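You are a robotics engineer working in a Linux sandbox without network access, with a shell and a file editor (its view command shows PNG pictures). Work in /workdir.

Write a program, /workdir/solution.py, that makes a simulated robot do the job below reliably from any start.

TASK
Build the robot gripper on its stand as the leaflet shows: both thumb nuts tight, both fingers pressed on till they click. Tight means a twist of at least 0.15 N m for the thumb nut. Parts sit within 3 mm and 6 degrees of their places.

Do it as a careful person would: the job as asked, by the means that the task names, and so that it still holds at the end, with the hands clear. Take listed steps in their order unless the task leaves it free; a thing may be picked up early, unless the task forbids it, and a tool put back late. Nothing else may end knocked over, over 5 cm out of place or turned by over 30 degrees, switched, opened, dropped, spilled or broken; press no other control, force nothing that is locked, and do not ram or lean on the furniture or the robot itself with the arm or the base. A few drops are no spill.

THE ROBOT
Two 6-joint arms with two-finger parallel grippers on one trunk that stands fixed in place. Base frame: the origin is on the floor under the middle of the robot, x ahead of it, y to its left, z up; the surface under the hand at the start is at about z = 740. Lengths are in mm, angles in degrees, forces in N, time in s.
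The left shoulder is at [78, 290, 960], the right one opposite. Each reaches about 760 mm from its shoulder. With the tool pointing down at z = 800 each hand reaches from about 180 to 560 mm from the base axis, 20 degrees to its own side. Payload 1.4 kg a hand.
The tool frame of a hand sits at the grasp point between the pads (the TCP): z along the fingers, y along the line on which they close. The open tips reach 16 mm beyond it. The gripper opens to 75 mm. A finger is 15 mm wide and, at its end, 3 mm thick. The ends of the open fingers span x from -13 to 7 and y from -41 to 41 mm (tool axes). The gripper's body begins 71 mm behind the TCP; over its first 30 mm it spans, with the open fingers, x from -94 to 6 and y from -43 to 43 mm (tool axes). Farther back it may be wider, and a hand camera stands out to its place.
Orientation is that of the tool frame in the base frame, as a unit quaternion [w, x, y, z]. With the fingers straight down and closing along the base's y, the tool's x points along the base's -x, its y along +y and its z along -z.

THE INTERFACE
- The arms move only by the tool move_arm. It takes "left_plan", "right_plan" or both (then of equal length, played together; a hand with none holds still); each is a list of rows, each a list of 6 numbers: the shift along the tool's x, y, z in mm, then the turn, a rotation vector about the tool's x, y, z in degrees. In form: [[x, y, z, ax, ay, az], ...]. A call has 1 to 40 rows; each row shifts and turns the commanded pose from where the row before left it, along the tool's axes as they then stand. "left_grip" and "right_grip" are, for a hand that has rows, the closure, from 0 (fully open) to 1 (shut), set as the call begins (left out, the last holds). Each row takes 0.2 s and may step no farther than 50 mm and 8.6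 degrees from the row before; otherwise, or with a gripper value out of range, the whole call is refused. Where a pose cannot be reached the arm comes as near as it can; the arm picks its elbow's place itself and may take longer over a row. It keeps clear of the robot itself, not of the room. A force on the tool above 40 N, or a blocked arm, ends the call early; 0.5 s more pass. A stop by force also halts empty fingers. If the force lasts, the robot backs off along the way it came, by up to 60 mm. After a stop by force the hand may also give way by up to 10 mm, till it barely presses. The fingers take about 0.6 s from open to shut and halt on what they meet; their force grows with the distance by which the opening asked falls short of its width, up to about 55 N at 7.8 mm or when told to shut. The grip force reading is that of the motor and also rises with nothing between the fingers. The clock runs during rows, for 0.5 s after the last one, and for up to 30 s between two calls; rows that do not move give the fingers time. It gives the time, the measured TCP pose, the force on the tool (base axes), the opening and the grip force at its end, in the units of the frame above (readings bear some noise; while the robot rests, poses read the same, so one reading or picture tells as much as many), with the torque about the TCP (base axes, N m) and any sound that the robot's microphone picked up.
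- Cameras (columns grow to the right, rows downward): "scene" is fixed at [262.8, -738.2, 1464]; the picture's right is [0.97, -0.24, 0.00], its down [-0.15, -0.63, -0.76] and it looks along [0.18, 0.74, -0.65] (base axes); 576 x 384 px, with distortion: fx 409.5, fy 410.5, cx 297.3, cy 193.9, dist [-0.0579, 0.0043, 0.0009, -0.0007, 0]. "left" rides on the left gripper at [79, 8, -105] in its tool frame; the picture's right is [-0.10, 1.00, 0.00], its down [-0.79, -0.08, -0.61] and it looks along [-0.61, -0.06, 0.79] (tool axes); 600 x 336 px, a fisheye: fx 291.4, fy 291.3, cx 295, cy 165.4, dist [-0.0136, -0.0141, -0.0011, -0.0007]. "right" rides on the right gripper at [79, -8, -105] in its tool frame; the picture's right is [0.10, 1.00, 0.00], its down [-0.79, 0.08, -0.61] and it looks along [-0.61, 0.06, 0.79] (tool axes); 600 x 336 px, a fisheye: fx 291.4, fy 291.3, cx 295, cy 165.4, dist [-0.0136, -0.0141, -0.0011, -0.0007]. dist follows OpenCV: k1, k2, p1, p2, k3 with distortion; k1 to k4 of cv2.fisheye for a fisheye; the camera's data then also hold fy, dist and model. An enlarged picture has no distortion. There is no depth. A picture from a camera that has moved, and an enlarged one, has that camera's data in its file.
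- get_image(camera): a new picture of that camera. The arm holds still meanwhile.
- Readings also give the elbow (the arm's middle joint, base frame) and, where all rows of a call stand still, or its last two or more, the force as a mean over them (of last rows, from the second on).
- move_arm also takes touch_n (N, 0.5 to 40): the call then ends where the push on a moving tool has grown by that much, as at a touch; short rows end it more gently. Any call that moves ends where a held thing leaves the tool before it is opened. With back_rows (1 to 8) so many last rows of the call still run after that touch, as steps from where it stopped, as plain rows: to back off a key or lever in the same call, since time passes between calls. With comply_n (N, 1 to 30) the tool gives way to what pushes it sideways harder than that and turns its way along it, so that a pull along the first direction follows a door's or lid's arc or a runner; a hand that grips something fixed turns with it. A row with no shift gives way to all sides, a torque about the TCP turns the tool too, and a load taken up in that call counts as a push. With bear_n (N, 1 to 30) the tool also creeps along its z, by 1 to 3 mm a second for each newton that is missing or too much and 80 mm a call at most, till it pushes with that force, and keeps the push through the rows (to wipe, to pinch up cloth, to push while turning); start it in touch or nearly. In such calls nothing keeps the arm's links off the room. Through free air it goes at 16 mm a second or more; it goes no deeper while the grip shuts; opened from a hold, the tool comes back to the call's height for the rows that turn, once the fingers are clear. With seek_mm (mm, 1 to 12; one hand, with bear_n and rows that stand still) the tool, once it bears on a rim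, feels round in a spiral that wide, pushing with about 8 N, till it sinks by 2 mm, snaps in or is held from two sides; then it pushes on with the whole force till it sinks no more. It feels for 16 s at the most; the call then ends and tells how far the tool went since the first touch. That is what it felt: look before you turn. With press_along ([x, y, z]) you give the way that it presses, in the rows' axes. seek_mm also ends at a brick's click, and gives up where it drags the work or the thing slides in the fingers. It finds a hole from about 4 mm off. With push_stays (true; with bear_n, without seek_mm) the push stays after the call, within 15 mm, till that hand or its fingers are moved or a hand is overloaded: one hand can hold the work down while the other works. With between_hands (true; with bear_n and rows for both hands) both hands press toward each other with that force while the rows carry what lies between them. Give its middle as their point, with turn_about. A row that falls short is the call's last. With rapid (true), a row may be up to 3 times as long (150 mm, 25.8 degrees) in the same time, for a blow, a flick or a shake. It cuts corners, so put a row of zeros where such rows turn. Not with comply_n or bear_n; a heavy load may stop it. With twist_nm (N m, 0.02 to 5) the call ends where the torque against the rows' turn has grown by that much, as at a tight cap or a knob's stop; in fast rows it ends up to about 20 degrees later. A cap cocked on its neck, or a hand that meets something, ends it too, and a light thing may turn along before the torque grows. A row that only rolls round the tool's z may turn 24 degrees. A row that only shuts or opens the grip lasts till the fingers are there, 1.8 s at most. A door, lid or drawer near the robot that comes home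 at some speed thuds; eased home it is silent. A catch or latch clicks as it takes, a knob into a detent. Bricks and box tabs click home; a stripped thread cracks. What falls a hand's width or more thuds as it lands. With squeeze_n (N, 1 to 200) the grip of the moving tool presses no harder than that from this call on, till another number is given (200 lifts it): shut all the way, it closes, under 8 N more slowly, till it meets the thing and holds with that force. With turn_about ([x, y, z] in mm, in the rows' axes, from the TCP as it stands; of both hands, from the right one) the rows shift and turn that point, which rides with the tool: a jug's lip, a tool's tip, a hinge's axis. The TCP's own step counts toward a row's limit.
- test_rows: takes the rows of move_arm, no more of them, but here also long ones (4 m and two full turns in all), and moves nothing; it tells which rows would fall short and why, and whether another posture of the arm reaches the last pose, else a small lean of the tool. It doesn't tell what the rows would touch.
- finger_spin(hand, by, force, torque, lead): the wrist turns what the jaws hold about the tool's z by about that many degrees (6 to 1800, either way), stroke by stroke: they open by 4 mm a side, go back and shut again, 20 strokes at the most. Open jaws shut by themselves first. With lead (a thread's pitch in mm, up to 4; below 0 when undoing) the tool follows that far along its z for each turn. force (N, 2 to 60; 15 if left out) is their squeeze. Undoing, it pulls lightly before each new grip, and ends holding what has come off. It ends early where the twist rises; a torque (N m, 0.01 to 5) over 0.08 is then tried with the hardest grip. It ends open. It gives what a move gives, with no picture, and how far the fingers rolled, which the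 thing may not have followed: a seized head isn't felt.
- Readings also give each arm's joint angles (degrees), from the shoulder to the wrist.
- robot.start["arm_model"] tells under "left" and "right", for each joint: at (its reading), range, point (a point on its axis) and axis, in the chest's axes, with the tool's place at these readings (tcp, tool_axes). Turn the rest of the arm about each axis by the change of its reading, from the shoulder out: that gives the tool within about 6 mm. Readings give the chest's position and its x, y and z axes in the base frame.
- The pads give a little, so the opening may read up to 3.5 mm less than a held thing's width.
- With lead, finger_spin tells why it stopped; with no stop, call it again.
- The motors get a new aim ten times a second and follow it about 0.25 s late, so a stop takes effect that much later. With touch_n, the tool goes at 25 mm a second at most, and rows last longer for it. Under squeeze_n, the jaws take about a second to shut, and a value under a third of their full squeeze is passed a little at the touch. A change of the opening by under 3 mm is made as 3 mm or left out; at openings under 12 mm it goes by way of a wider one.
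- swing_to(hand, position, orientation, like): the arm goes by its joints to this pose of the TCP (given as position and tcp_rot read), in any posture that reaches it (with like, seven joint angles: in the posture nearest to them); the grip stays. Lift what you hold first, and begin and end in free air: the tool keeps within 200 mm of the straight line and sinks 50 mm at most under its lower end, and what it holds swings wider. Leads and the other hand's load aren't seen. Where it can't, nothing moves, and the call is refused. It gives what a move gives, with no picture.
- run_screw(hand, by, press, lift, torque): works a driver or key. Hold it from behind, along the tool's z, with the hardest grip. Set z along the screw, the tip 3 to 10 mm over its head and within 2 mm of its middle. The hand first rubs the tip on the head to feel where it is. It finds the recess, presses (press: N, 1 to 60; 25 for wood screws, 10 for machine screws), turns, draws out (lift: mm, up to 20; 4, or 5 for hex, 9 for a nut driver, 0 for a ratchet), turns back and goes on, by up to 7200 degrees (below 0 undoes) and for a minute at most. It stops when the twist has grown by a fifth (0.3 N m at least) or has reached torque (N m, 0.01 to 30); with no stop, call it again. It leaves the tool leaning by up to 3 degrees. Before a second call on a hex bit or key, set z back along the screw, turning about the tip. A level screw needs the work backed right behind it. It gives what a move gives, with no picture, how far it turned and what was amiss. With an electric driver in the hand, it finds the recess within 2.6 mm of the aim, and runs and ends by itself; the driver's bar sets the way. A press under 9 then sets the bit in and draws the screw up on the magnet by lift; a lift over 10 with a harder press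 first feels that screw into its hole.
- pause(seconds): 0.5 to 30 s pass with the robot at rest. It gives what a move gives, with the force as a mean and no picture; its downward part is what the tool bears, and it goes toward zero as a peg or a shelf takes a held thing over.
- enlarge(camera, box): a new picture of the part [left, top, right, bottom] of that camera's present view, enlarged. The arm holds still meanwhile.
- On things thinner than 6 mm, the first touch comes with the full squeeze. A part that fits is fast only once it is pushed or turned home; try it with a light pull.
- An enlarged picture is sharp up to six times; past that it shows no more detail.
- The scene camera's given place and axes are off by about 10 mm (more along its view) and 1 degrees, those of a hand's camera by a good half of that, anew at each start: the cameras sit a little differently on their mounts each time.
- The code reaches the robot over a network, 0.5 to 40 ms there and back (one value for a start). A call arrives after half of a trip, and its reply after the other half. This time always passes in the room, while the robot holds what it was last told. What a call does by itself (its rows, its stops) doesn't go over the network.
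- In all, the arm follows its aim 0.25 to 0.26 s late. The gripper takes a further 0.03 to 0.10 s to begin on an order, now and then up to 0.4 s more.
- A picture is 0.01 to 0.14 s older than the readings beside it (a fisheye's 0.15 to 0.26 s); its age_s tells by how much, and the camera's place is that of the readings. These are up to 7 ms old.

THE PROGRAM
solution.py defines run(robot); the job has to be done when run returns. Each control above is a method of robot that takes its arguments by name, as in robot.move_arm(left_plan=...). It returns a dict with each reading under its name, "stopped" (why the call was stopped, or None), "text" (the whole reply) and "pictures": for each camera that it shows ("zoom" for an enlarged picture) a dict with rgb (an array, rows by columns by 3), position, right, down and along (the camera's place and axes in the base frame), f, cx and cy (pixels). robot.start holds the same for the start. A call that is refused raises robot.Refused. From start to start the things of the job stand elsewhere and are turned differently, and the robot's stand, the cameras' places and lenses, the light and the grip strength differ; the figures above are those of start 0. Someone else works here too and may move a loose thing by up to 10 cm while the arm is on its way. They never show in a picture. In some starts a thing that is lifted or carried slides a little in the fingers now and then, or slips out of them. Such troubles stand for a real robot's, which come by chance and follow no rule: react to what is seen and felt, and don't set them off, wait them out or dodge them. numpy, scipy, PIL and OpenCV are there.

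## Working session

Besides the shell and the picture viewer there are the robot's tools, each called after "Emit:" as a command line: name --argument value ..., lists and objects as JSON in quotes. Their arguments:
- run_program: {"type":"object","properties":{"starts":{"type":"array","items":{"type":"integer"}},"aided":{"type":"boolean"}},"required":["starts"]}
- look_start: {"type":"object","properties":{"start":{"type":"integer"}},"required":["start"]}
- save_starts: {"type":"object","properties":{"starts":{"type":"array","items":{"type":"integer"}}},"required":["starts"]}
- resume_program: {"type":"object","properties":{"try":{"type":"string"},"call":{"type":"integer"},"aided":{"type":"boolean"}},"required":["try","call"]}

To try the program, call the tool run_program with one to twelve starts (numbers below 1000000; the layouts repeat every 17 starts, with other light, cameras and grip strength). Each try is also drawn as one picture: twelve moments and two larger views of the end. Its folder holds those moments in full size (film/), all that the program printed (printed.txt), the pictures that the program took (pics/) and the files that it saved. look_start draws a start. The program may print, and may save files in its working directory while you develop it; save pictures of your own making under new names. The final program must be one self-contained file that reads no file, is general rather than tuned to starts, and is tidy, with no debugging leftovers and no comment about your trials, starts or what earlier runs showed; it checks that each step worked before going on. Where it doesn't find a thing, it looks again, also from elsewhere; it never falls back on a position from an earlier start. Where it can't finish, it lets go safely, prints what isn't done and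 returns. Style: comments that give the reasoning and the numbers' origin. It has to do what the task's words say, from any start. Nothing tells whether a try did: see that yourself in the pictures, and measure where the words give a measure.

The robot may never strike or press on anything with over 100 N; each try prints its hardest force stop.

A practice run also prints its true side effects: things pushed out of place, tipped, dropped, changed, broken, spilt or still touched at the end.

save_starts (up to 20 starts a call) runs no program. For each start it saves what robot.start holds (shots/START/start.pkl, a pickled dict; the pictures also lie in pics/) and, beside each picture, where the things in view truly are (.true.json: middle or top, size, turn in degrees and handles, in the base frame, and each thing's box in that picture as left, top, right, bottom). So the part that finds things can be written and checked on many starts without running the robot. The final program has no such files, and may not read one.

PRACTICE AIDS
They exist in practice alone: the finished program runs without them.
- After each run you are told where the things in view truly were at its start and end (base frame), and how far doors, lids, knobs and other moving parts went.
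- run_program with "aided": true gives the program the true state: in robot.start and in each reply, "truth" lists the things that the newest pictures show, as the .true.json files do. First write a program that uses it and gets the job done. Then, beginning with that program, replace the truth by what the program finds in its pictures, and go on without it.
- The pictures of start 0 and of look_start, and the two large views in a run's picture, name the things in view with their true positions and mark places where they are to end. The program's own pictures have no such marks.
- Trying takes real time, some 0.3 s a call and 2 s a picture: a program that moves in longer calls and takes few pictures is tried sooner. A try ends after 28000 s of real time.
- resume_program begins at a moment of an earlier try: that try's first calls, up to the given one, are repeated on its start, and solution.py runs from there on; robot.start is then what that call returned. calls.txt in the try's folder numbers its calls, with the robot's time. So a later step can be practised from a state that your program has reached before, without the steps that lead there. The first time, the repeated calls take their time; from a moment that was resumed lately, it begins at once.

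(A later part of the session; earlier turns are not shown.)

```bash
cd /workdir; sed -n 822,1160p runs/054_start170/log.txt | grep -vE 'TEXT \[stops so far: [0-9]+\]$|blob' | cut -c1-230
```

```text
 757 1074.6 checkpoint 12 cpu 136.96
 757 1074.6 plan finger@[360, 320, 773]/0.63 4.91 [[l [360. 320.] 9 30 2.66] [l seat 9 30 1.25]]
 760 1078.8  locate 0 [248 124] 0.89 [-1.88  0.06 -0.35  0.03 -0.14 -0.46]
 762 1080.9  locate 0 [217] 0.73 [ 0.16 -0.55  0.95 -0.29 -0.04 -0.42]
 762 1080.9  at grip [ 0.36 -0.88 -1.38  0.35 -0.09  0.36]
 763 1083.6  shut 8.20 9.00 33.30
 765 1085.3  in hand 0.56 [ 0.08 -0.03 -0.13  0.03 -0.17  0.41] 8.20 
 765 1085.3 plan finger@[360, 318, 773]/0.63 1.00 [[l seat 9 30 1.00]]
 766 1088.8  watcher True 3706 200 325.13 0.08 0.19
 769 1094.3  in hand 0.36 [ 0.18  0.   -0.22  0.05 -0.16 -0.15] 8.20 
 771 1094.3   observe 18.3 [fing:227/0.84 rack:56/0.71 deck:134/0.98 pini:45/0.26 thum:77/0.74 cove:359/0.88 fing:184/0.68 rack:93/0.59 deck:75/0.66 pini:31/0.38 thum:106/0.61 cove:211/0.72] [-0.1 -0.   0.1  0.1  0.3  0.1  0.1  0.
 771 1094.3   gate [-4.71 -6.76 13.   -0.4   0.3  -0.92]
 773 1097.6   gate [ 1.62  1.07  0.23 -0.33  0.08  0.11]
 775 1097.6   observe 15.1 [fing:242/0.84 pini:49/0.16 thum:99/0.78 cove:382/0.89 fing:213/0.70 rack:95/0.66 deck:50/0.76 pini:28/0.39 thum:111/0.63 cove:213/0.73] [-0.   0.   0.  -0.2  0.1 -0.3 -0.1  0.1  0.   0.2  0.3 -0.1] [-0.
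 775 1097.6   gate [0.79 1.44 0.   0.04 0.1  0.62]
 776 1099.3    nudge [ 0.    0.    0.    0.   -0.4   0.11] [ 0.07 -0.03  0.    0.04 -0.47 -0.07]
 776 1099.3   gate [-0.76 -0.44  0.   -0.25  0.38  0.29]
 777 1100.4    nudge [ 0.    0.    0.   -0.12  0.13 -0.38] [ 0.03  0.05  0.03 -0.74  0.11 -0.68]
 777 1100.4   gate [ 2.08 -1.66  0.   -0.23 -0.21 -0.29]
 778 1101.6    nudge [0.   0.   0.   0.52 0.   0.  ] [-0.09 -0.03 -0.33  1.07 -0.15  0.08]
 778 1101.6   gate [-0.93  0.97  0.    0.06  0.43 -0.19]
 779 1102.7    nudge [ 0.    0.    0.   -0.23  0.    0.2 ] [ 0.05 -0.06  0.03 -0.23  0.06  0.06]
 779 1102.7   gate [-0.23  0.01  0.41 -0.09  0.2  -0.17]
 779 1102.7   gate [-0.23  0.01  0.41 -0.09  0.2  -0.17]
 781 1102.7   observe 19.2 [fing:245/0.83 deck:60/0.99 pini:47/0.15 thum:86/0.80 cove:366/0.89 fing:210/0.71 rack:94/0.68 deck:48/0.62 pini:31/0.40 thum:115/0.62 cove:210/0.72] [-0.1 -0.   0.2 -0.1  0.  -0.1  0.3  0.1 -0.1  0.3 -0
 781 1102.7   gate [ 0.47  0.16  0.5  -0.11  0.02 -0.11]
 782 1104.6   dip to 7.00 [-0.65 -0.37  2.67  0.82  1.24 -0.24] [-2.2  1.8 -0.2]
 783 1105.5   sink to 1.50 [ 0.34  0.58  2.21  0.13  0.21 -0.01] [ 9.3 -6.2  1.1]
 784 1106.5   sink to -2.00 [ 0.53  0.09  1.55 -0.14 -0.14  0.32] [ 5.7 -4.3  1.2]
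 786 1106.5   observe 17.8 [fing:281/0.83 pini:60/0.16 thum:116/0.78 cove:318/0.90 fing:209/0.73 rack:40/0.69 deck:56/0.82 thum:123/0.68 cove:214/0.74] [ 0.2 -0.  -0.3  0.2 -0.3  0.2  0.5  0.4 -0.2  1.3  0.6  0.6] [-0.6  0.1 -0.3]
 786 1106.5  down [ 0.46  0.1   1.36  0.41 -1.72 -0.52]
 788 1109.3 TEXT [heard: snap]
 791 1110.7   observe 17.7 [fing:290/0.83 deck:27/0.90 pini:59/0.12 thum:103/0.74 cove:296/0.88 fing:205/0.73 rack:26/0.75 deck:57/0.84 thum:108/0.73 cove:232/0.74] [-0.1  0.   0.1 -0.2 -0.3 -0.1  0.2 -0.2  0.1  0.6  0.1 -1.1] [-0
 791 1110.7   pressed 14 True [-0.32 -0.34 -0.3   0.74 -2.45  0.83]
 791 1110.7   rack off by [-0.    0.41 -0.  ]
 796 1115.0   observe 20.1 [fing:265/0.88 pini:66/0.16 thum:120/0.73 cove:340/0.88 fing:298/0.75 deck:54/0.83 thum:122/0.69 cove:217/0.75] [-2.5 -0.  -0.4  0.7 -2.1  0.7  0.2 -0.1 -0.  -0.   0.  -0.2] [-0.6 -0.1 -0.2]
 796 1115.0   guesses [0.57]
 796 1115.0 SEATED finger [-0.36 -0.53 -0.38  0.67 -2.13  0.92] 0.57
 796 1115.0 checkpoint 13 cpu 142.64
 796 1115.0 plan finger pad@[348, -51, 753]/0.92 4.59 [[l [348. -51.] 23 40 0.97] [l seat 23 41 3.12]]
 799 1122.1  locate 0 [114] 0.93 [-0.13 -2.85  1.65 -0.1   0.36 -0.24]
 801 1124.2  locate 0 [112] 0.95 [-0.78  0.01  0.03 -0.17  0.45 -0.15]
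 801 1124.2  at grip [ 1.34 -3.34  3.35  0.5   0.09 -0.15]
 802 1125.5    nudge [0.2 0.3 0.3 0.  0.  0. ] [ 0.02  0.36  0.08 -0.05  0.07  0.09]
 803 1125.5  locate 0 [109] 0.93 [ 1.2  -0.8   0.25 -0.16  0.54  0.2 ]
 803 1125.5  at grip [ 0.05 -0.98  0.16  0.08 -0.02  0.03]
 804 1128.2  shut 21.80 23.00 32.90
 806 1129.9  in hand 0.66 [-0.53  0.4  -0.18 -0.03 -0.84  0.02] 21.80 
 806 1129.9 plan finger pad@[351, -53, 753]/0.92 3.36 [[l seat 23 40 3.36]]
 807 1133.7  watcher True 2487 200 364.57 0.10 -0.47
 810 1139.3  in hand 0.69 [-0.6  -0.64  1.01 -0.77 -1.91 -0.87] 21.80 
 812 1139.3   observe 26.4 [fing:86/0.74 fing:236/0.75 cove:89/0.49 fing:66/0.48 fing:273/0.84 deck:83/0.98 thum:59/0.79 shel:40/0.72 cove:125/0.86] [-0.2  0.   0.3  0.2  0.5 -0.1 -0.2  0.3 -0.   0.4  0.9  0.1] [-0.2 -0.  -0.1]
 812 1139.3   gate [ 2.59 -0.73 13.86 -2.96 -0.44  1.2 ]
 814 1142.5   gate [ 0.48  0.47  0.98 -0.1  -0.21  0.03]
 816 1142.5   observe 26.4 [fing:101/0.72 fing:309/0.80 cove:95/0.55 fing:69/0.45 fing:251/0.79 deck:95/0.99 thum:70/0.72 shel:33/0.96 cove:178/0.86] [-0.   0.   0.1 -0.1 -0.6 -0.   0.1 -0.1  0.  -0.  -0.   0.2] [-0.3 -0.  -0.2]
 816 1142.5   gate [ 0.61  0.08  1.28 -0.69 -0.35 -0.03]
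 817 1144.0    nudge [0.   0.14 0.   0.   0.   0.57] [-0.12  0.39 -0.13  0.11 -0.06  0.63]
 817 1144.0   gate [ 0.39  0.98  0.   -0.59  0.39  0.58]
 818 1145.2    nudge [ 0.    0.    0.    0.   -0.35 -0.21] [ 0.1   0.01 -0.09 -0.03 -0.24 -0.21]
 818 1145.2   gate [ 0.08 -0.66  0.   -0.84  0.26  0.24]
 819 1146.3    nudge [0.   0.   0.   0.   0.23 0.44] [ 0.05 -0.01 -0.6   0.13  0.02  0.2 ]
 819 1146.3   gate [ 1.06 -1.62  2.23 -1.02 -0.07  0.35]
 820 1147.6    nudge [0.   0.   0.33 0.14 0.34 0.  ] [-0.01 -0.08  0.3   0.18  0.46 -0.04]
 820 1147.6   gate [ 0.19  0.43  0.67 -0.45  0.1   0.46]
 820 1147.6   gate [ 0.19  0.43  0.67 -0.45  0.1   0.46]
 822 1147.6   observe 26.6 [fing:104/0.73 fing:307/0.82 cove:96/0.58 fing:74/0.42 fing:251/0.81 deck:95/0.98 thum:72/0.65 shel:28/0.93 cove:177/0.86] [ 0.2 -0.1 -0.4  0.4  0.6  0.3 -0.   0.2 -0.1  0.1  0.   0.2] [-0.2  0.  -0.1]
 822 1147.6   gate [-0.3   1.07  0.    0.16  0.29 -0.24]
 823 1149.1    nudge [ 0.    0.    0.   -0.18 -0.27  0.  ] [ 0.01  0.1  -0.19 -0.63 -0.42  0.04]
 823 1149.1   gate [ 2.06 -1.5   1.12 -0.49 -0.19 -0.35]
 824 1150.3    nudge [0.   0.   0.08 0.52 0.18 0.  ] [ 0.12 -0.03  0.51  0.68 -0.03 -0.05]
 824 1150.3   gate [-2.77 -0.66  0.   -0.06  0.86 -0.51]
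 825 1151.4    nudge [ 0.    0.   -0.28  0.    0.41 -1.26] [-0.16 -0.08 -0.6  -0.01  0.71 -1.52]
 825 1151.4   gate [ 2.4   1.64  1.25  0.29 -0.97 -1.36]
 826 1152.6    nudge [ 0.    0.21  0.    0.   -0.62  1.44] [ 0.06  0.   -0.74  0.28 -0.52  1.69]
 826 1152.6   gate [ 0.99 -0.83  5.39 -0.35 -0.17 -0.24]
 827 1153.7    nudge [0.   0.4  0.32 0.   0.1  0.  ] [ 0.17  0.93 -0.38  0.22  0.06  0.05]
 827 1153.7   gate [ 0.08 -1.89  0.    0.01  0.56 -0.34]
 828 1154.9    nudge [ 0.   -0.1   0.    0.24  0.54  0.  ] [-0.08 -0.1   0.03  0.06  0.5   0.  ]
 828 1154.9   gate [ 0.92  0.22  0.    0.45  0.37 -0.12]
 829 1156.0    nudge [ 0.    0.    0.    0.   -0.09  0.77] [ 0.    0.08  0.08 -0.    0.03  1.09]
 829 1156.0   gate [-0.26  0.37  0.    0.53  1.16  0.76]
 829 1156.0   gate [-0.26  0.37  0.    0.53  1.16  0.76]
 831 1156.0   observe 28.4 [fing:110/0.70 fing:315/0.75 cove:70/0.72 fing:61/0.63 fing:228/0.81 stand:35/0.86 deck:97/0.97 thum:68/0.76 shel:44/0.97 cove:178/0.87] [ 0.5 -0.  -1.  -0.2  2.1 -0.   0.  -0.2 -0.1 -0.2 -0.2  0. ] [-0.
 831 1156.0   gate [1.13 1.03 0.   2.9  0.82 0.82]
 832 1157.6    nudge [ 0.    0.    0.12  0.   -0.46  0.  ] [-0.   -0.03  0.09  0.13 -0.33 -0.07]
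 832 1157.6   gate [-0.1   0.48  0.04  2.69  1.08  0.67]
 833 1158.8    nudge [ 0.    0.    0.    0.   -0.21 -0.51] [-0.12 -0.   -0.2   0.1  -0.34 -0.21]
 833 1158.8   gate [0.37 0.37 1.4  2.35 0.98 0.52]
 834 1160.0    nudge [ 0.    0.15  0.    0.   -0.17  0.  ] [ 0.1  -0.   -1.01  0.28 -0.45  0.01]
 834 1160.0   gate [ 1.27 -2.58  6.9   1.67  0.48  0.29]
 836 1161.9   gate [ 1.59 -0.46  1.98 -0.17 -0.5   0.07]
 838 1161.9   observe 25.6 [fing:100/0.70 fing:261/0.83 cove:101/0.44 fing:73/0.43 fing:257/0.81 deck:97/0.97 thum:68/0.71 shel:38/0.95 cove:179/0.85] [-0.5 -0.   0.9  0.4 -1.4  0.3  0.   0.2  0.1  0.2  0.2 -0.3] [-0.2  0.1 -0.1]
 838 1161.9   gate [-0.26 -1.05  0.   -1.73 -0.15 -0.17]
 839 1163.6    nudge [0.  0.  0.  0.  0.4 0.4] [ 0.04  0.   -0.11  0.02  0.64  0.37]
 839 1163.6   gate [ 0.55  0.23  0.   -1.21 -0.24  0.28]
 840 1164.9   dip to 16.90 [ 1.12 -1.48 21.89 -1.06  0.15  0.14] [-10.9   3.9  -0.3]
 841 1165.9   wriggle 6.00 21.99
 842 1167.0   wriggle -6.00 19.04
 844 1169.1   sink to 11.40 [ 4.72 -1.86 18.73 -0.82 -1.32 -0.04] [12.1 -2.6  2.5]
 846 1169.1   observe 22.1 [fing:108/0.71 fing:189/0.76 cove:81/0.58 fing:56/0.54 fing:188/0.85 stand:27/0.83 deck:102/0.97 thum:67/0.79 shel:46/0.98 cove:182/0.85] [ 0.7  0.  -1.2 -0.1  1.4 -0.   0.5 -0.3  0.2 -3.7  0.6  0.2] [-0
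 846 1169.1  down [ 0.91  0.27 19.26  0.06 -5.06 -0.17]
 851 1173.9   observe 27.7 [fing:137/0.93 fing:164/0.73 cove:123/0.70 fing:93/0.82 fing:156/0.81 stand:47/0.91 deck:112/0.98 thum:73/0.84 shel:50/0.97 cove:205/0.87] [ 0.5 -0.8  0.3 -0.6  0.2  0.1 -0.5 -0.2  0.1 -0.3  0.4  0. ] [-
 851 1173.9   guesses [0.75 0.38 0.24 0.30 0.16 0.14 0.12]
 851 1173.9 SEATED finger pad [ 0.41  0.3   0.29 -0.96 -0.09  0.11] 0.75
 851 1173.9 checkpoint 14 cpu 150.40
 851 1173.9 plan finger pad@[425, -357, 753]/0.95 3.25 [[r [ 425. -357.] 16 40 0.88] [r seat 16 38 2.36]]
 854 1180.1  locate 0 [102] 0.78 [ 1.36 -1.54  1.37 -0.15  0.16  0.85]
 856 1182.2  locate 0 [83] 0.77 [ 0.47 -0.38 -0.29 -0.38  0.01  0.2 ]
 856 1182.2  at grip [-1.4   1.38  1.21  0.02 -0.39 -0.14]
 857 1183.5    nudge [ 0.    0.2   0.   -0.76  0.32  0.  ] [-0.17  0.12 -0.12 -1.44 -0.13 -0.11]
 858 1183.5  locate 0 [80] 0.77 [-0.3  -0.71 -0.27 -0.57 -0.03  0.25]
 858 1183.5  at grip [ 1.96 -3.62  0.39  0.79  0.26 -1.15]
 859 1184.8    nudge [ 0.    0.16  0.    0.7   0.2  -0.62] [-0.01  0.32 -0.04  1.03  0.5  -0.87]
 860 1184.8  locate 0 [84] 0.78 [-0.41  0.08 -0.05 -0.39  0.09 -0.17]
 860 1184.8  at grip [-0.58  1.73 -0.69 -0.29 -0.04  0.56]
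 861 1187.7  shut 14.60 16.00 33.80
 863 1189.5  in hand 0.64 [-3.31  0.25  3.75 -1.8  -5.13 -0.05] 15.00 slipped
 863 1189.5 plan finger pad@[427, -358, 753]/0.95 2.64 [[r seat 16 33 2.64]]
 864 1192.8  watcher True 2753 200 310.27 0.27 0.18
 867 1197.5  in hand 0.60 [-0.09  0.19  0.2   1.23 -0.24 -0.01] 15.00 
 869 1197.5   observe 17.7 [fing:84/0.50 fing:280/0.81 pini:52/0.19 thum:86/0.74 cove:154/0.81 fing:62/0.51 fing:224/0.70 cove:50/0.66] [ 1.5 -0.1 -3.2 -1.8  4.1 -0.5  0.2 -0.7  0.1 -2.  -0.7 -0.1] [-0.6 -0.2  0.1]
 869 1197.5   gate [-6.34  7.99 11.07 -0.32  6.4   1.49]
 871 1200.9   gate [ 0.05  1.29  2.55 -0.01  0.11  0.33]
 873 1200.9   observe 21.4 [fing:88/0.47 fing:236/0.77 pini:45/0.14 thum:75/0.79 cove:132/0.83 fing:58/0.97 fing:220/0.68 cove:48/0.66] [ 0.7 -0.1 -1.   0.1  1.   0.4 -0.1 -0.   0.  -0.1  0.   0. ] [-0.5 -0.2  0.1]
 873 1200.9   gate [-0.69  0.84  3.03  0.2   1.11 -0.1 ]
 874 1202.4    nudge [ 0.    0.37  0.   -0.11  0.34  0.  ] [ 0.02 -0.03  0.02 -0.62  0.01 -0.02]
 874 1202.4   gate [ 1.25  2.46  4.15  0.55  0.61 -0.06]
 875 1203.5    nudge [ 0.    0.2   0.35  0.    0.   -1.49] [-0.14  0.07  0.48  0.02  0.04 -1.59]
 875 1203.5   gate [ 0.22 -1.57  0.71 -0.82  1.11  1.01]
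 876 1204.7    nudge [ 0.    0.    0.    0.   -0.15  1.25] [ 0.12  0.01 -0.    0.01 -0.31  1.21]
 876 1204.7   gate [-0.82  1.33  0.35  0.14  1.23  0.35]
 877 1205.8    nudge [0.   0.   0.   0.   0.49 0.  ] [-0.03 -0.05  0.05 -0.09  0.8  -0.06]
 877 1205.8   gate [ 0.73 -1.09  1.28 -0.39  0.75 -0.05]
 878 1207.0    nudge [ 0.    0.1   0.    0.   -0.42  0.  ] [ 0.09  0.01 -0.01  0.   -0.72 -0.04]
 878 1207.0   gate [-0.8   1.58  0.69  0.07  1.13  0.45]
 879 1208.2    nudge [0.   0.1  0.   0.   0.55 0.  ] [ 0.05 -0.02  0.07 -0.01  0.83  0.07]
 879 1208.2   gate [ 0.04 -0.34  1.09 -0.46  0.73  0.01]
 879 1208.2   gate [ 0.04 -0.34  1.09 -0.46  0.73  0.01]
 881 1208.2   observe 20.1 [fing:86/0.61 fing:231/0.78 pini:42/0.17 thum:67/0.83 cove:136/0.83 fing:57/0.89 fing:220/0.71 cove:51/0.63] [-0.   0.2  0.1  0.5 -0.1 -0.2 -0.   0.  -0.   0.   0.   0. ] [-0.5 -0.2  0.1]
 881 1208.2   gate [ 0.51 -0.89  1.2  -0.99  0.65 -0.2 ]
 882 1209.7    nudge [ 0.    0.1   0.    0.   -0.28  0.21] [ 0.    0.19 -0.07  0.05 -0.5   0.09]
 882 1209.7   gate [-0.28  0.61  0.   -0.69  1.04 -0.  ]
 883 1210.8    nudge [0.   0.   0.   0.   0.21 0.  ] [-0.09 -0.01  0.   -0.01  0.14  0.04]
 883 1210.8   gate [ 0.42 -0.49  0.   -0.75  0.96 -0.2 ]
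 884 1212.2   dip to 16.90 [ 0.68 -0.18 21.9  -1.18  1.37 -0.24] [-4.4 -3.5  1.6]
 885 1213.2   wriggle 6.00 21.31
 886 1214.4   wriggle -6.00 21.92
 887 1215.5   wriggle 8.00 21.76
 888 1216.7   wriggle -8.00 22.33
 889 1217.8   wriggle 5.00 21.60
 890 1219.0   wriggle -5.00 21.77
 893 1219.9   observe 14.7 [fing:93/0.55 fing:217/0.31 pini:43/0.17 thum:64/0.79 cove:142/0.78 fing:53/0.93 fing:183/0.59 cove:58/0.68] [-0.   0.  -0.1  0.4 -0.1 -0.   0.9 -0.5  0.1 -0.   0.3 -0.4] [-0.4  0.  -0.1]
 893 1219.9   resought 19.7/16.2 [fing:90/0.57 fing:174/0.86 pini:45/0.16 thum:63/0.83 cove:142/0.78 fing:56/0.87 fing:147/0.72 cove:54/0.73] [-0.  -0.   0.   0.1  0.   0.   0.2  0.2  0.4 -0.1 -0.2 -0.3] [-0.4 -0.  -0.1]
 893 1219.9  down [ 0.36  0.9  21.42 -2.97  1.38  1.08]
 895 1222.8   gate [ 0.22  0.31 -0.58 -2.88  1.48  0.92]
 897 1222.8   observe 21.0 [fing:94/0.61 fing:204/0.82 pini:34/0.14 thum:60/0.86 cove:141/0.86 fing:55/0.93 fing:196/0.74 cove:52/0.78] [ 0.1 -0.  -0.1  0.1  0.1  0.   0.1  0.1  0.1  0.1 -0.1  0.2] [-0.4 -0.1  0. ]
 897 1222.8   gate [-0.32  0.72 -1.12 -2.95  1.52  0.59]
 898 1224.4    nudge [ 0.   -0.12  0.    0.    0.25  0.  ] [-0.06 -0.09 -0.27  0.23  0.03  0.  ]
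 898 1224.4   gate [ 0.12  0.28  0.   -2.9   1.39  0.52]
 899 1225.6    nudge [ 0.    0.    0.    0.    0.   -0.11] [ 0.02  0.07 -0.09  0.02  0.04 -0.03]
 899 1225.6   gate [ 0.27  0.47  0.   -2.94  1.37  0.55]
 900 1226.7    nudge [ 0.   -0.13  0.13  0.    0.06  0.  ] [ 0.21 -0.08  0.09 -0.03  0.3   0.01]
 900 1226.7   gate [-0.48  1.23  0.   -3.13  1.2   0.59]
 901 1227.9    nudge [0.  0.  0.  0.  0.4 0. ] [ 0.08 -0.    0.02  0.    0.11 -0.04]
 901 1227.9   gate [-0.78  1.48  0.   -3.25  1.16  0.64]
 902 1229.0    nudge [0.   0.   0.   0.   0.64 0.51] [-0.06 -0.   -0.   -0.01  0.89  0.71]
 902 1229.0   gate [ 0.87 -0.84  0.   -3.4   0.66 -0.43]
 903 1230.2    nudge [ 0.   -0.09  0.    0.3   0.    1.76] [-0.09 -0.15 -0.02  0.22 -0.    1.74]
 903 1230.2   gate [ 0.77 -0.42  0.   -2.32  0.6  -1.87]
 904 1231.3    nudge [ 0.   -0.07  0.    0.16 -0.19  0.32] [-0.05 -0.18  0.01  0.17 -0.04  0.3 ]
 904 1231.3   gate [ 0.47 -0.77  1.24 -2.1   0.61 -2.13]
 905 1232.5    nudge [ 0.    0.08  0.    0.   -0.29  0.05] [ 0.03  0.15 -0.08  0.02 -0.14 -0.04]
 905 1232.5   gate [ 0.2  -0.09  0.22 -2.08  0.75 -2.  ]
 906 1233.6    nudge [ 0.    0.    0.    0.   -0.07  0.  ] [ 0.   -0.01 -0.01  0.01 -0.26 -0.02]
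 906 1233.6   gate [-0.23  0.64  0.09 -1.92  0.89 -1.84]
 907 1234.8    nudge [ 0.    0.    0.    0.    0.17 -0.13] [ 0.14 -0.02  0.01  0.   -0.04  0.04]
 907 1234.8   gate [-1.01  1.93  0.17 -1.87  0.9  -1.71]
 908 1235.9    nudge [ 0.    0.    0.    0.    0.66 -0.03] [-0.16  0.02 -0.02 -0.02  0.89 -0.04]
 908 1235.9   gate [ 1.18 -1.75  0.87 -2.48  0.43 -2.29]
 909 1237.1    nudge [ 0.    0.    0.    0.   -0.68  0.  ] [ 0.05  0.02 -0.06  0.02 -0.71  0.02]
 909 1237.1   gate [-0.02  0.77  0.42 -1.98  0.78 -1.89]
 910 1238.2    nudge [ 0.    0.    0.    0.    0.   -0.72] [-0.04 -0.   -0.01 -0.   -0.07 -0.65]
 910 1238.2   gate [ 0.09  0.01  0.47 -2.33  0.84 -1.39]
 911 1239.4    nudge [0.   0.   0.   0.   0.   0.07] [ 0.07 -0.02 -0.    0.01  0.1   0.03]
 911 1239.4   gate [-0.08  0.31  0.76 -2.37  0.77 -1.4 ]
 912 1240.5    nudge [0.   0.06 0.   0.   0.08 0.  ] [ 0.03  0.18 -0.03 -0.    0.05  0.03]
 912 1240.5   gate [-0.13  0.46  0.   -2.48  0.86 -1.42]
 913 1241.7    nudge [0.   0.   0.   0.   0.13 0.  ] [-0.04 -0.06  0.   -0.02  0.13 -0.04]
 913 1241.7   gate [ 0.29 -0.17  0.   -2.54  0.74 -1.49]
 914 1242.8    nudge [0.   0.   0.   0.1  0.   0.51] [-0.03 -0.01  0.   -0.03  0.    0.55]
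 914 1242.8   gate [ 0.57  0.13  0.03 -2.18  0.68 -1.95]
 914 1242.8   gate [ 0.57  0.13  0.03 -2.18  0.68 -1.95]
 916 1242.8   observe 19.9 [fing:89/0.51 fing:229/0.80 pini:33/0.18 thum:67/0.82 cove:135/0.86 fing:57/0.90 fing:219/0.70 cove:53/0.72] [-0.1  0.   0.1 -0.1 -0.1 -0.1  0.2  0.  -0.   0.  -0.1  0.1] [-0.5 -0.1  0.1]
 916 1242.8   gate [ 1.28 -0.89  0.09 -2.24  0.59 -1.97]
 917 1244.4    nudge [ 0.   -0.09  0.    0.2  -0.44  0.2 ] [-0.04 -0.11  0.01  0.02 -0.46  0.06]
 917 1244.4   gate [ 0.75  0.04  0.55 -1.85  0.78 -1.82]
 918 1245.5    nudge [ 0.    0.    0.    0.16 -0.14  0.  ] [-0.09  0.05 -0.12  0.55 -0.35  0.02]
 918 1245.5   gate [-0.83 -0.8   0.   -1.89  1.35 -1.75]
 919 1246.7    nudge [ 0.    0.    0.   -0.24  0.    0.22] [ 0.05 -0.02  0.02 -0.19  0.03 -0.08]
 919 1246.7   gate [-0.47 -0.16  0.   -1.86  1.19 -1.65]
 920 1248.0   dip to 16.90 [-0.87  0.2  21.64 -2.34  1.71 -1.6 ] [-6.7 -4.7  0.9]
 921 1249.0   wriggle 6.00 21.48
 922 1250.1   wriggle -6.00 22.12
 923 1251.3   wriggle 8.00 21.43
 924 1252.4   wriggle -8.00 22.15
 925 1253.6   wriggle 5.00 21.39
 926 1254.7   wriggle -5.00 21.08
 929 1255.7   observe 11.7 [fing:93/0.54 fing:176/0.31 pini:29/0.09 thum:59/0.86 cove:139/0.80 fing:54/0.94 fing:152/0.51 cove:56/0.68] [-0.1  0.   0.1 -0.  -0.1 -0.   1.2 -0.1  0.1 -0.1 -0.4  0.2] [-0.5 -0.  -0. ]
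 929 1255.7   resought 17.1/12.9 [fing:94/0.54 fing:219/0.87 pini:30/0.12 thum:59/0.87 cove:140/0.77 fing:55/0.94 fing:141/0.69 cove:53/0.78] [ 0.1  0.  -0.1  0.   0.  -0.1 -0.2  0.3 -0.3 -0.2  0.5 -0.1] [-0.4 -0.  -0. ]
 929 1255.7  down [ 0.    1.01 20.98 -3.51  1.8  -0.98]
 931 1258.6   gate [-0.71  0.75 -0.57 -3.56  1.93 -1.25]
 933 1258.6   observe 17.7 [fing:93/0.53 fing:245/0.85 pini:35/0.16 thum:61/0.87 cove:139/0.90 fing:54/0.91 fing:194/0.70 cove:52/0.76] [ 0.1  0.  -0.2  0.   0.1  0.  -0.1  0.3 -0.   0.2 -0.   0.1] [-0.4 -0.2  0.1]
 933 1258.6   gate [-0.65  0.73 -0.84 -3.58  1.84 -1.45]
 934 1260.0    nudge [ 0.   -0.09  0.    0.    0.43  0.57] [ 0.06 -0.07 -0.08  0.18  0.34  0.97]
 934 1260.0   gate [-0.68  0.96  0.   -3.22  1.63 -2.32]
 935 1261.2    nudge [0.   0.   0.   0.   0.45 0.4 ] [-0.07  0.03 -0.08  0.03  0.57  0.16]
 935 1261.2   gate [ 0.61 -0.92  0.   -3.49  1.3  -2.8 ]
 936 1262.3    nudge [ 0.   -0.06  0.    0.   -0.36  0.  ] [ 0.01 -0.01 -0.01 -0.   -0.3   0.  ]
 936 1262.3   gate [ 0.17  0.01  0.   -3.28  1.44 -2.64]
 937 1263.5    nudge [0.   0.   0.   0.   0.   0.08] [-0.09  0.03 -0.07 -0.    0.01  0.01]
 937 1263.5   gate [ 0.83 -0.57  0.   -3.24  1.4  -2.74]
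 938 1264.6    nudge [ 0.   -0.17  0.14  0.   -0.32  0.  ] [-0.01 -0.1   0.08 -0.01 -0.36 -0.01]
 938 1264.6   gate [ 0.18  0.22  0.   -2.99  1.57 -2.57]
 939 1265.8    nudge [ 0.    0.    0.    0.    0.   -0.15] [ 0.04 -0.    0.01  0.    0.01  0.06]
 939 1265.8   gate [-0.04  0.56  0.   -2.96  1.57 -2.57]
 940 1266.9    nudge [ 0.    0.    0.    0.    0.08 -0.27] [ 0.03  0.01 -0.01 -0.02  0.12 -0.61]
 940 1266.9   gate [ 0.06 -0.05  0.   -3.41  1.52 -2.13]
 941 1268.1    nudge [0.   0.   0.   0.   0.   0.16] [-0.01  0.06 -0.1   0.03 -0.04  0.67]
 941 1268.1   gate [ 0.26  0.74  0.   -2.96  1.49 -2.64]
 942 1269.2    nudge [ 0.   -0.11  0.1   0.    0.   -0.46] [-0.05 -0.04  0.02  0.01 -0.02 -0.48]
 942 1269.2   gate [ 0.33 -0.13  0.   -3.24  1.53 -2.31]
 943 1270.4    nudge [ 0.   -0.14  0.15  0.    0.    0.53] [-0.02 -0.06 -0.01  0.03  0.05  0.49]
 943 1270.4   gate [ 0.49 -0.03  0.   -2.94  1.44 -2.74]
 944 1271.5    nudge [ 0.   -0.14  0.12  0.   -0.12  0.  ] [ 0.09 -0.   -0.03  0.07  0.01 -0.02]
 944 1271.5   gate [-0.11  0.54  0.   -2.99  1.47 -2.63]
 945 1272.7    nudge [ 0.    0.    0.    0.    0.11 -0.16] [-0.02  0.03 -0.8   0.24 -0.08  0.  ]
 945 1272.7   gate [ 1.59  1.95  2.88 -2.6   1.09 -2.61]
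 946 1273.8    nudge [ 0.    0.    0.49  0.    0.   -0.68] [-0.08 -0.01  0.24  0.01  0.05 -0.92]
 946 1273.8   gate [ 1.16 -0.26  1.64 -3.36  1.31 -2.  ]
 947 1275.0    nudge [ 0.    0.    0.31  0.   -0.12  0.84] [-0.08  0.03 -0.05  0.02 -0.2   0.86]
 947 1275.0   gate [ 1.37  0.49  1.42 -2.69  1.37 -2.64]
 948 1276.1    nudge [ 0.   -0.15  0.38  0.   -0.15  0.  ] [ 0.01 -0.03  0.   -0.    0.09 -0.01]
 948 1276.1   gate [ 1.46  0.34  1.78 -2.74  1.29 -2.67]
 949 1277.3    nudge [ 0.   -0.12  0.38  0.   -0.21  0.  ] [ 0.01 -0.08  0.1   0.   -0.45  0.  ]
 949 1277.3   gate [ 0.42  1.5   1.55 -2.44  1.55 -2.43]
 950 1278.4    nudge [0.   0.   0.26 0.   0.29 0.  ] [0.02 0.06 0.23 0.02 0.16 0.01]
 950 1278.4   gate [-0.27  0.58  0.   -2.74  1.71 -2.5 ]
 951 1279.6    nudge [0.   0.   0.   0.   0.19 0.  ] [-0.02 -0.05  0.02 -0.01  0.06 -0.01]
 951 1279.6   gate [-0.12  0.22  0.14 -2.76  1.65 -2.54]
 952 1280.7    nudge [0.   0.   0.   0.   0.06 0.  ] [ 0.13  0.03 -0.04  0.02  0.17 -0.04]
 952 1280.7   gate [-0.44  0.78  0.2  -2.91  1.57 -2.46]
 953 1281.9    nudge [0.   0.   0.   0.   0.27 0.  ] [-0.   -0.04  0.03 -0.03  0.02  0.02]
 953 1281.9   gate [-0.37  0.76  0.42 -2.89  1.52 -2.49]
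 954 1283.0    nudge [0.   0.   0.   0.   0.25 0.  ] [-0.03  0.04 -0.06 -0.01  0.77  0.02]
 954 1283.0   gate [ 1.15 -1.46  1.03 -3.39  1.09 -2.93]
 955 1284.2    nudge [ 0.    0.    0.1   0.   -0.56  0.26] [-0.03 -0.01 -0.1   0.22 -0.46  0.56]
 955 1284.2   gate [ 0.23 -0.17  1.01 -2.79  1.38 -3.15]
 956 1285.3    nudge [ 0.    0.07  0.    0.   -0.1   0.  ] [ 0.06  0.03 -0.05  0.02 -0.02 -0.12]
 957 1286.7   dip to 16.90 [-0.04  0.04 22.18 -3.31  1.9  -3.04] [-4.1 -3.   0.9]
 958 1287.7   wriggle 6.00 21.46
 959 1288.9   wriggle -6.00 22.42
 960 1290.0   wriggle 8.00 21.49
 961 1291.1   wriggle -8.00 21.64
 962 1292.3   wriggle 5.00 21.50
 963 1293.6   wriggle -5.00 20.98
 966 1294.6   observe 12.7 [fing:97/0.50 fing:177/0.29 pini:35/0.17 thum:60/0.81 cove:141/0.79 fing:52/0.94 fing:159/0.56 cove:55/0.76] [-0.1 -0.1  0.3 -0.1 -0.1  0.   0.5  0.  -0.1 -0.   0.5  0.4] [-0.5  0.1 -0.1]
 966 1294.6   resought 16.7/14.0 [fing:93/0.53 fing:234/0.86 pini:37/0.19 thum:61/0.86 cove:144/0.78 fing:52/0.93 fing:145/0.68 cove:54/0.72] [-0.1 -0.   0.1  0.1 -0.   0.   0.1  0.2  0.4 -0.1 -0.4 -0.2] [-0.5  0.1 -0.1]
 966 1294.6  down [ 0.45  1.31 21.67 -4.61  2.08 -2.3 ]
 970 1304.0  watcher True 2793 200 344.49 0.22 0.86
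 970 1304.0   gate [-0.31  0.13  5.84 -4.45  2.22 -2.63]
 972 1306.3   gate [ 0.26 -0.9   1.92  0.02  0.17  0.11]
 974 1306.3   observe 19.4 [fing:85/0.63 fing:231/0.78 pini:44/0.13 thum:74/0.78 cove:129/0.83 fing:56/0.65 fing:274/0.77 thum:88/0.91 cove:39/0.79] [ 0.3  0.1 -0.6 -0.1  0.6  0.   0.3 -0.2  0.2 -0.2 -0.  -0.1] [-0.3 -0.2  0.1]
 974 1306.3   gate [-0.33  0.44  1.96  0.2   0.96  0.26]
 975 1308.0    nudge [0.   0.22 0.   0.   0.28 0.48] [-0.02  0.43 -0.09  0.03  0.14  0.23]
 975 1308.0   gate [-0.    0.14  0.    0.05  1.19 -0.01]
 975 1308.0   gate [-0.    0.14  0.    0.05  1.19 -0.01]
 977 1308.0   observe 18.5 [fing:90/0.54 fing:222/0.79 pini:34/0.10 thum:69/0.80 cove:134/0.86 fing:54/0.56 fing:270/0.81 thum:90/0.88 cove:38/0.82] [ 0.4  0.2 -0.7 -0.   0.7  0.6 -0.   0.   0.   0.1 -0.  -0.1] [-0.3 -0.2  0. ]
 977 1308.0   gate [-0.88  0.47  0.    0.49  1.74 -0.4 ]
 978 1309.4    nudge [ 0.    0.    0.   -0.2   0.17 -0.53] [ 0.05 -0.05 -0.02  0.01  0.52 -0.28]
 978 1309.4   gate [-0.39 -0.8   0.   -0.01  1.45 -0.41]
 979 1310.6    nudge [ 0.    0.    0.   -0.12  0.    0.48] [-0.08 -0.06  0.09 -0.35 -0.08  0.19]
 979 1310.6   gate [ 0.79 -0.43  0.34  0.35  1.22 -0.59]
 980 1311.8    nudge [ 0.    0.    0.    0.12 -0.25  0.  ] [ 0.11  0.02 -0.02 -0.03 -0.31  0.07]
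 980 1311.8   gate [-0.04  1.47  0.09  0.62  1.36 -0.36]
 981 1312.9    nudge [ 0.    0.    0.    0.    0.12 -1.18] [ 0.15  0.02 -0.06  0.07  0.24 -1.06]
 981 1312.9   gate [-0.46  0.93  0.31 -0.25  1.29  0.46]
 982 1314.0    nudge [0.   0.   0.   0.   0.33 0.  ] [-0.06 -0.02  0.01  0.    0.05 -0.04]
 982 1314.0   gate [-0.13  0.26  0.47 -0.31  1.26  0.41]
 982 1314.0   gate [-0.13  0.26  0.47 -0.31  1.26  0.41]
 984 1314.0   observe 18.4 [fing:90/0.56 fing:277/0.76 pini:41/0.11 thum:65/0.84 cove:135/0.84 fing:53/0.63 fing:275/0.79 thum:94/0.90 cove:40/0.83] [ 0.   0.1 -0.1  0.   0.2  0.7  0.  -0.   0.  -0.1 -0.   0.1] [-0.4 -0.2  0.1]
 984 1314.0   gate [ 0.63 -0.85  0.21  0.12  1.45 -0.25]
 985 1315.6    nudge [ 0.    0.    0.    0.   -0.32  0.  ] [-0.09 -0.01 -0.   -0.03 -0.39 -0.01]
 985 1315.6   gate [ 0.6  -0.37  0.12  0.41  1.6  -0.12]
 986 1316.7    nudge [ 0.    0.    0.    0.08 -0.2   0.  ] [ 0.1  -0.03  0.07 -0.03  0.07  0.02]
 986 1316.7   gate [ 0.12  0.14  0.11  0.37  1.58 -0.07]
 987 1318.1   dip to 16.90 [ 0.06  0.76 22.07 -0.09  2.02 -0.04] [-1.2 -0.3  2.4]
 988 1319.1   wriggle 6.00 21.70
 989 1320.2   wriggle -6.00 22.13
 990 1321.4   wriggle 8.00 21.74
 991 1322.5   wriggle -8.00 21.78
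 992 1323.7   wriggle 5.00 21.96
 993 1324.8   wriggle -5.00 21.75
 996 1325.8   observe 17.2 [fing:98/0.50 fing:197/0.84 pini:35/0.09 thum:60/0.80 cove:138/0.85 fing:53/0.58 fing:226/0.79 thum:96/0.90 cove:42/0.84] [-0.3 -0.3  0.6  0.2 -0.6 -0.8 -0.6 -0.  -0.1  0.3  0.   0. ] [-0.4 -0.   0. ]
 996 1325.8  down [ 0.72  1.85 21.86 -1.41  1.1   1.7 ]
 998 1328.2   gate [ 0.9   2.31  4.21 -0.95  0.69  1.59]
1000 1328.2   observe 19.8 [fing:86/0.49 fing:234/0.77 pini:57/0.15 thum:77/0.75 cove:137/0.85 fing:54/0.63 fing:272/0.78 thum:94/0.90 cove:38/0.87] [-0.1  0.   0.1  0.1  0.1 -0.3  0.2 -0.2  0.1 -0.3 -0.   0.4] [-0.4 -0.1  0.1]
1000 1328.2   gate [ 1.15  2.28  4.04 -1.28  1.03  1.36]
1001 1329.7    nudge [0.   0.12 0.48 0.   0.36 0.  ] [-0.2   0.03  1.19 -0.    0.42 -0.04]
1001 1329.7   gate [-1.25 -3.47  0.   -2.28  1.82  0.94]
1002 1330.9    nudge [ 0.    0.    0.   -0.43 -0.14  2.18] [ 0.2   0.01 -0.32 -0.18 -0.24  2.5 ]
1002 1330.9   gate [-0.89  2.3   0.   -0.23  1.48 -0.63]
1003 1332.0    nudge [ 0.    0.    0.    0.    0.63 -0.52] [ 0.04 -0.02  0.03  0.01  0.87 -0.87]
1003 1332.0   gate [ 0.04 -0.76  0.   -1.4   1.08 -0.41]
1004 1333.2    nudge [0.   0.   0.   0.   0.   0.83] [-0.01 -0.   -0.13  0.11 -0.01  1.21]
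1004 1333.2   gate [ 0.19  0.37  0.04 -0.6   1.02 -1.33]
1004 1333.2   gate [ 0.19  0.37  0.04 -0.6   1.02 -1.33]
1006 1333.2   observe 17.5 [fing:89/0.51 fing:226/0.80 pini:34/0.15 thum:70/0.81 cove:134/0.86 fing:52/0.63 fing:273/0.80 thum:97/0.91 cove:46/0.87] [-0.1 -0.   0.2  0.  -0.1 -0.  -0.1  0.1  0.   0.1 -0.  -0.1] [-0.4 -0.1  0.1]
1006 1333.2   gate [ 0.52  0.13  0.1  -0.62  0.84 -1.18]
1007 1334.8    nudge [0.   0.   0.   0.14 0.   0.23] [-0.03 -0.02  0.01 -0.01 -0.04 -0.11]
1007 1334.8   gate [ 0.59 -0.1   0.18 -0.65  0.85 -1.1 ]
1008 1336.0    nudge [ 0.    0.    0.    0.11 -0.14  0.  ] [ 0.01  0.01 -0.    0.13 -0.18  0.09]
1008 1336.0   gate [-0.15  0.24  0.   -0.55  1.05 -1.06]
1009 1337.3   dip to 16.90 [-0.3  -0.21 21.62 -0.96  1.56 -1.03] [-0.7 -0.6  2.6]
1010 1338.4   wriggle 6.00 21.20
1011 1339.5   wriggle -6.00 21.78
1012 1340.9   wriggle 8.00 21.45
1013 1342.1   wriggle -8.00 22.08
1014 1343.3   wriggle 5.00 21.40
1015 1344.4   wriggle -5.00 18.61
1017 1346.5   sink to 11.40 [-1.09 -1.25  9.55 -0.12  0.44 -0.28] [7.8 6.5 0.8]
1018 1347.7   sink to 2.00 [-0.91 -0.53  0.47 -0.    0.03  0.  ] [ 1.3 -0.4  5.2]
1020 1347.7   observe 18.5 [fing:99/0.57 fing:134/0.84 thum:63/0.84 cove:116/0.62 fing:54/0.85 fing:173/0.75 thum:97/0.90 cove:48/0.81] [ 0.2  0.  -0.4  0.5  0.3  1.2 -1.2 -0.1  0.  -1.2  0.2 -0.8] [-0.4 -0.1 -0. ]
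1020 1347.7  down [-0.66  0.78  1.05  0.68  1.53 -0.47]
1025 1352.1   observe 25.5 [fing:130/0.83 fing:142/0.85 pini:50/0.13 thum:92/0.76 cove:149/0.84 fing:84/0.86 fing:175/0.77 thum:83/0.90 cove:48/0.88] [ 1.7 -1.4  0.8 -0.1  0.9 -0.6  0.1  0.1  0.1  0.2 -0.1 -0.1] [-0.5 -0.2  0.1]
1025 1352.1   guesses [0.81]
1025 1352.1 SEATED finger pad [ 0.58  0.08  0.7  -0.18  0.73 -0.64] 0.81
1025 1352.1 checkpoint 15 cpu 161.52
1025 1352.1 plan mast@[556, 167, 775]/0.90 3.08 [[l [556. 167.] 14 40 1.66] [l seat 14 40 1.42]]
1028 1356.2  locate 0 [101] 0.69 [-1.68 -1.41  0.85 -0.56  0.09  0.31]
```

```bash
cd /workdir; sed -n 240,340p src/j_work.py; cat src/k_tilt.py
```

```text
        watcher = arm.twin
        skin = thing.model.skin()
        marks = apply(part, np.vstack([self.random.choice(points, 30) for points in (skin[skin[:, 2] < 10], skin)]))
        focus, busy = marks[:30].mean(0), [arm.chain.joints(T) for T in tools]
        q, eyes = self.viewpoints(watcher, focus, (200, 460), (12, 50), aside=(-20, 20), above=(4, 22), count=8000)
        if self.sees(watcher, focus):
            q, eyes = np.vstack([q, watcher.joints()]), np.vstack([eyes, watcher.camera()[:3, 3]])
        across = unit(focus - eyes) @ unit(focus - (tools[0] @ arm.mount())[:3, 3])
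        costs = 5 * across ** 2 + norm(focus - eyes) / 150 + 0.3 * self.effort(watcher, q)
        costs += 12 * anew * np.maximum(unit(focus - eyes) @ unit(focus - watcher.camera()[:3, 3]) - 0.6, 0)
        balls, radii = arm_balls(arm, busy[0])[np.r_[2:9, -2, -1], None], BALL_RADII[np.r_[2:9, -2, -1], None]

        def hidden(tool):
            """The share of the marks that the working arm, the watcher's own jaws or things would hide."""
            eye = (tool @ watcher.mount())[:3, 3]
            rays = marks - eye
            share = np.clip(((balls - eye) * rays).sum(-1) / (rays * rays).sum(-1), 0, 1)
            lost = (norm(eye + share[..., None] * rays - balls) < radii).any(0)
            for hand, T in ((arm, tools[0]), (watcher, tool)):
                lost |= hand_model(round(hand.width)).hit(apply(inv(T), eye), rays @ T[:3, :3])[0] < 0.99
            return (lost | self.hidden(eye, marks)).mean()

        apart = np.min([self.arms_gap(watcher, q, b) for b in busy], 0) > 40
        apart &= (watcher.chain.tool(q)[:, 2, :3] @ hand_corners(OPEN).T).min(1) + watcher.chain.tool(q)[:, 2, 3] > self.table + 45
        picks = np.flatnonzero(apart)[np.argsort(costs[apart])[:200]]
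        costs = np.array([costs[k] + 9 * hidden(watcher.chain.tool(q[k])) for k in picks])
        watcher.forget_fix()
        found = self.go_first(watcher, q[picks], costs)
        LOG(' watcher', found, len(q), len(picks), norm(focus - watcher.camera()[:3, 3]), hidden(watcher.tool()), unit(focus - watcher.camera()[:3, 3]) @ unit(focus - (tools[0] @ arm.mount())[:3, 3]))  # dev
        return [watcher] if found else []

    def watch_with_both(self, thing, below=0):
        """Point both cameras at a part of the assembly, or at a spot below it, from different sides."""
        target = thing.middle() - below * Z
        first, second = sorted(self.arms, key=lambda arm: norm(target - arm.chain.foot))
        first.forget_fix()
        if not self.look_at(first, target, 60, (230, 330), (25, 55)):
            raise Halt("no view of the %s" % thing.kind.name)
        return [first] + self.post_watcher(first, [first.tool()], thing, shift(0, 0, -below) @ thing.pose)

    def under(self, step):
        """The parts that rock and slide together under a step's part, from the lowest up."""
        return self.under(step.on) + [self.placed[step.on]] if step.on and step.on.kind in LOOSE else []

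    def observe(self, arms, thing, step, slip=1.0, margin=12):
        """Fit the assembly and a part to a picture from each of the arms. This corrects the arms for the
        time being, the part's pose (in the jaws, if it is held), and that of the loose parts under it.
        slip scales how far the part may have moved."""
        rim, group = apply(step.seat(self), [0, 0, step.rim]), self.under(step)
        reach = np.vstack([apply(self.where(thing), thing.model.corners), rim - 15, rim + 15]
                          + [t.middle() for t in group[1:]])
        centre = (reach.min(0) + reach.max(0)) / 2
        self.pictures = [arm.picture(centre, norm(reach - centre).max() + margin) for arm in arms]
        for picture in self.pictures:
            if not picture.arm.fixed:
                back = inv(picture.pose)
                solids = [(t.model, back @ t.pose) for t in self.assembly([thing])]
                change, _ = best_shift(picture, solids, 7 * picture.f / norm(apply(back, centre)),
                                       self.hiders(picture, self.assembly([thing])), coarse=4)
                picture.arm.chain = picture.arm.chain.moved(shift(*centre - apply(picture.pose @ change @ back, centre)))
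                picture.pose = picture.arm.camera()
        guesses = self.seek(group + [thing], 5, [2, 0, -2, -4]) if group and thing.built else {}
        score, weakest = self.refit(thing, group, centre, slip, guesses)
        if weakest < 0.4:
            guesses = {**self.seek([thing], 12, [0]), **self.seek(group, 5, [0, -4, 4, -8, 8])}
            self.refit(thing, group, centre, slip, guesses, 1.1 * score)

    def where(self, thing):
        holder = self.holder(thing)
        return holder.tool() @ holder.held[1] if holder else thing.pose

    def seek(self, things, reach, leans):
        """New poses for things that have moved together by more than a fit can follow: up to reach mm,
        after a lean about the first one's x axis."""
        views, found = [(picture, self.hiders(picture, things)) for picture in self.pictures], []
        for angle in leans if things else ():
            rock = self.where(things[0]) @ pose(rot_x(angle)) @ inv(self.where(things[0]))
            moved, score = best_place(views, [(t.model, rock @ self.where(t)) for t in things], reach)
            found.append((score, {t: shift(*moved) @ rock @ self.where(t) for t in things}))
        return max(found, key=lambda f: f[0], default=(0, {}))[1]

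    def refit(self, thing, group, centre, slip, guesses, to_beat=-1.0):
        """The fit for observe(), from the known poses or from guesses. It is adopted if its score beats
        a number. Gives that score, and the worst share of matched edge points of a part in view."""
        arms, holder = [picture.arm for picture in self.pictures], self.holder(thing)
        start = {t: guesses.get(t, self.where(t)) for t in [thing] + group}
        steady = [t for t in self.assembly([thing]) if t.kind not in LOOSE]
        owners = list(product(range(len(arms)), [thing] + group[-1:] + steady))
        terms = [(self.pictures[k], t.model, self.hiders(self.pictures[k], [t])) for k, t in owners]
        stack = {t: s.nominal(self) for s, t in self.placed.items() if t.kind in STACKED}
        # What may be off, and by about how much: each arm, the part, the loose parts under it, each stacked part.
        spread = [([0.7] * 3 + [0.1] * 3) if arm.fixed else ([2.5] * 3 + [0.4] * 3) for arm in arms]
        spread += [slip * np.array([1.5, 0.5, 1.5, 1, 2, 1] if holder else [1, 1, 1, 2, 2, 2]), [1.2, 0.6, 0.3, 2, 1, 1.5]]
        spread += [[0.4, 0.4, 0.3]] * len(stack)
        tool, n = holder and holder.tool(), len(arms)

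        def changes(v):
            *fixes, own, lower = v[:6 * n + 12].reshape(-1, 6)
            fixes = [about(centre, six) for six in fixes]
            moved = {t: W @ pose(rot_z(a), (x, y, 0)) for (t, W), (x, y, a) in zip(stack.items(), v[6 * n + 12:].reshape(-1, 3))}
            moved.update({t: start[group[0]] @ delta(lower) @ inv(start[group[0]]) @ start[t] for t in group})
from k_screw import *


# ----------------------------------------------------------------------------------------------
# Righting the fingers. A finger with its pad overhangs its rack, and tips inward by the 4 degrees
# that the rack's play allows, which is 5 mm at the pad. It stands upright only once the rack lies
# against the channel's inner wall, where friction holds it.
# ----------------------------------------------------------------------------------------------

PAD_MISS = 2.0  # mm: the task allows 3, and two cameras measure to about 0.5
PAD_OPENING = 52.0  # clears a pad that is 6 mm off its place by 8 mm
RACK_TEETH = np.array([0, 0, -57.0])  # their height in a pad's frame


class Righter(Screwer):
    def map_upright(self, step):
        """Put a pad, its finger and its rack on the map as upright, wherever they are along the channel."""
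        slid = shift(*self.slide(step.on, self.placed[step.on]))
        for lower in (step.on.on, step.on, step):
            self.placed[lower].pose = slid @ lower.nominal(self)

    def pad_miss(self, cameras, step):
        """Look how far a pad's middle is off its place, with its finger: along the channel, and inward."""
        self.map_upright(step)
        self.observe(cameras, self.placed[step], step, 0.7, 25)
        miss = apply(inv(step.nominal(self)) @ step.seat(self), PAD.model.middle)[:2]
        LOG('FINAL', PAD_STEPS.index(step), miss, delta_of(inv(step.on.on.nominal(self)) @ self.placed[step.on.on].pose), self.offset(self.placed[step], step)[1])  # dev
        return miss

    def flank_pad(self, step):
        """Bring a hand's open jaws to both sides of a pad, across the channel. Gives the cameras, that
        hand's first, and the tool's pose in the pad's frame."""
        self.map_upright(step)
        pad, across = self.placed[step], Holds([hold for hold in holds_of(PAD).found if abs(hold[0][1, 1]) > 0.9])
        _, h, site = self.easiest_grip(pad, pad.pose, across)
        if not site:
            raise Stuck("no hand gets at the finger pad")
        arm, tool = site.arm, site.choice(h)[1]
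        hold, backed = inv(pad.pose) @ tool, tool @ shift(0, 0, -STANDOFF)
        cameras = [arm] + self.post_watcher(arm, [tool, backed], pad, shift(0, 0, -15) @ pad.pose)
        arm.forget_fix()
        self.travel(arm, arm.chain.joints(backed), PAD_OPENING, rest=0)
        arm.find_aim()
        self.pad_miss(cameras, step)
        arm.glide(tool, 16, rest=2)
        return cameras, hold

    def bring_tips(self, arm, goal):
        """Bring the jaws' tips to within half a millimetre of a point, sideways."""
        for _ in range(3):
            tips = apply(arm.tool(), PINCH)
            if norm((goal - tips) / [0.5, 0.5, 2]) < 1:
                break
            arm.nudge(tips, np.r_[goal - tips, 0, 0, 0], np.array([0.4, 0.4, 1.5, 2, 2, 2]))

    def wedge(self, arm, step, hold, along):
        """Slide the pad in the jaws to a place along the channel, and push its rack to the wall. Gives how
        far inward of upright that leaves the pad."""
        place = step.nominal(self)
        miss = lambda: apply(inv(place) @ arm.tool() @ inv(hold), PAD.model.middle)[:2] - [along, 0]
        for force in (1.5, 2.0, 3.0):  # N: the rack's friction is about 0.3, and that of the arm's joints hides 1
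            if abs(miss()[0]) > 1:
                self.bring_tips(arm, apply(arm.tool(), PINCH) - miss()[0] * place[:3, 0])
            arm.push(apply(place, RACK_TEETH), force * place[:3, 1], 2)
            LOG(' pushed', force, miss(), arm.width)  # dev
            if abs(miss()[0]) < 1.2 and miss()[1] > 0.3:
                break
        return miss()[1]

    def right_finger(self, step):
        """Grip a pad with its finger tipped a little outward, and wedge its rack. The play between the parts
        lets the pad come in by some 4 mm meanwhile, less if the hand leans outward. It should end just inward
        of upright, since from outward the finger would fall back with a swing. Gives the pad's miss."""
        cameras, hold = self.flank_pad(step)
        arm, outward = cameras[0], 1.5
        miss = self.pad_miss(cameras, step)
        for _ in range(5):
            if norm(miss) <= PAD_MISS or arm.lost_aim:
                break
            tool = step.nominal(self) @ about(PAD.model.middle, np.array([miss[0], -2.4, 0, outward, 0, 0])) @ hold
            arm.glide(tool, 4)
            self.bring_tips(arm, apply(tool, PINCH))
            arm.wait(4, opening=0, squeeze_n=SQUEEZE)
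            # The finger trails its pad by half a millimetre.
            inward = self.wedge(arm, step, hold, -0.5 * np.sign(miss[0]) * (abs(miss[0]) > 1.1))
            outward = np.clip(outward + inward - 1.4, -1, 7)
            arm.relax(2)
            arm.wait(8, PAD_OPENING)
            arm.find_aim()
            miss = self.pad_miss(cameras, step)
        self.retreat(arm)
        return miss
```

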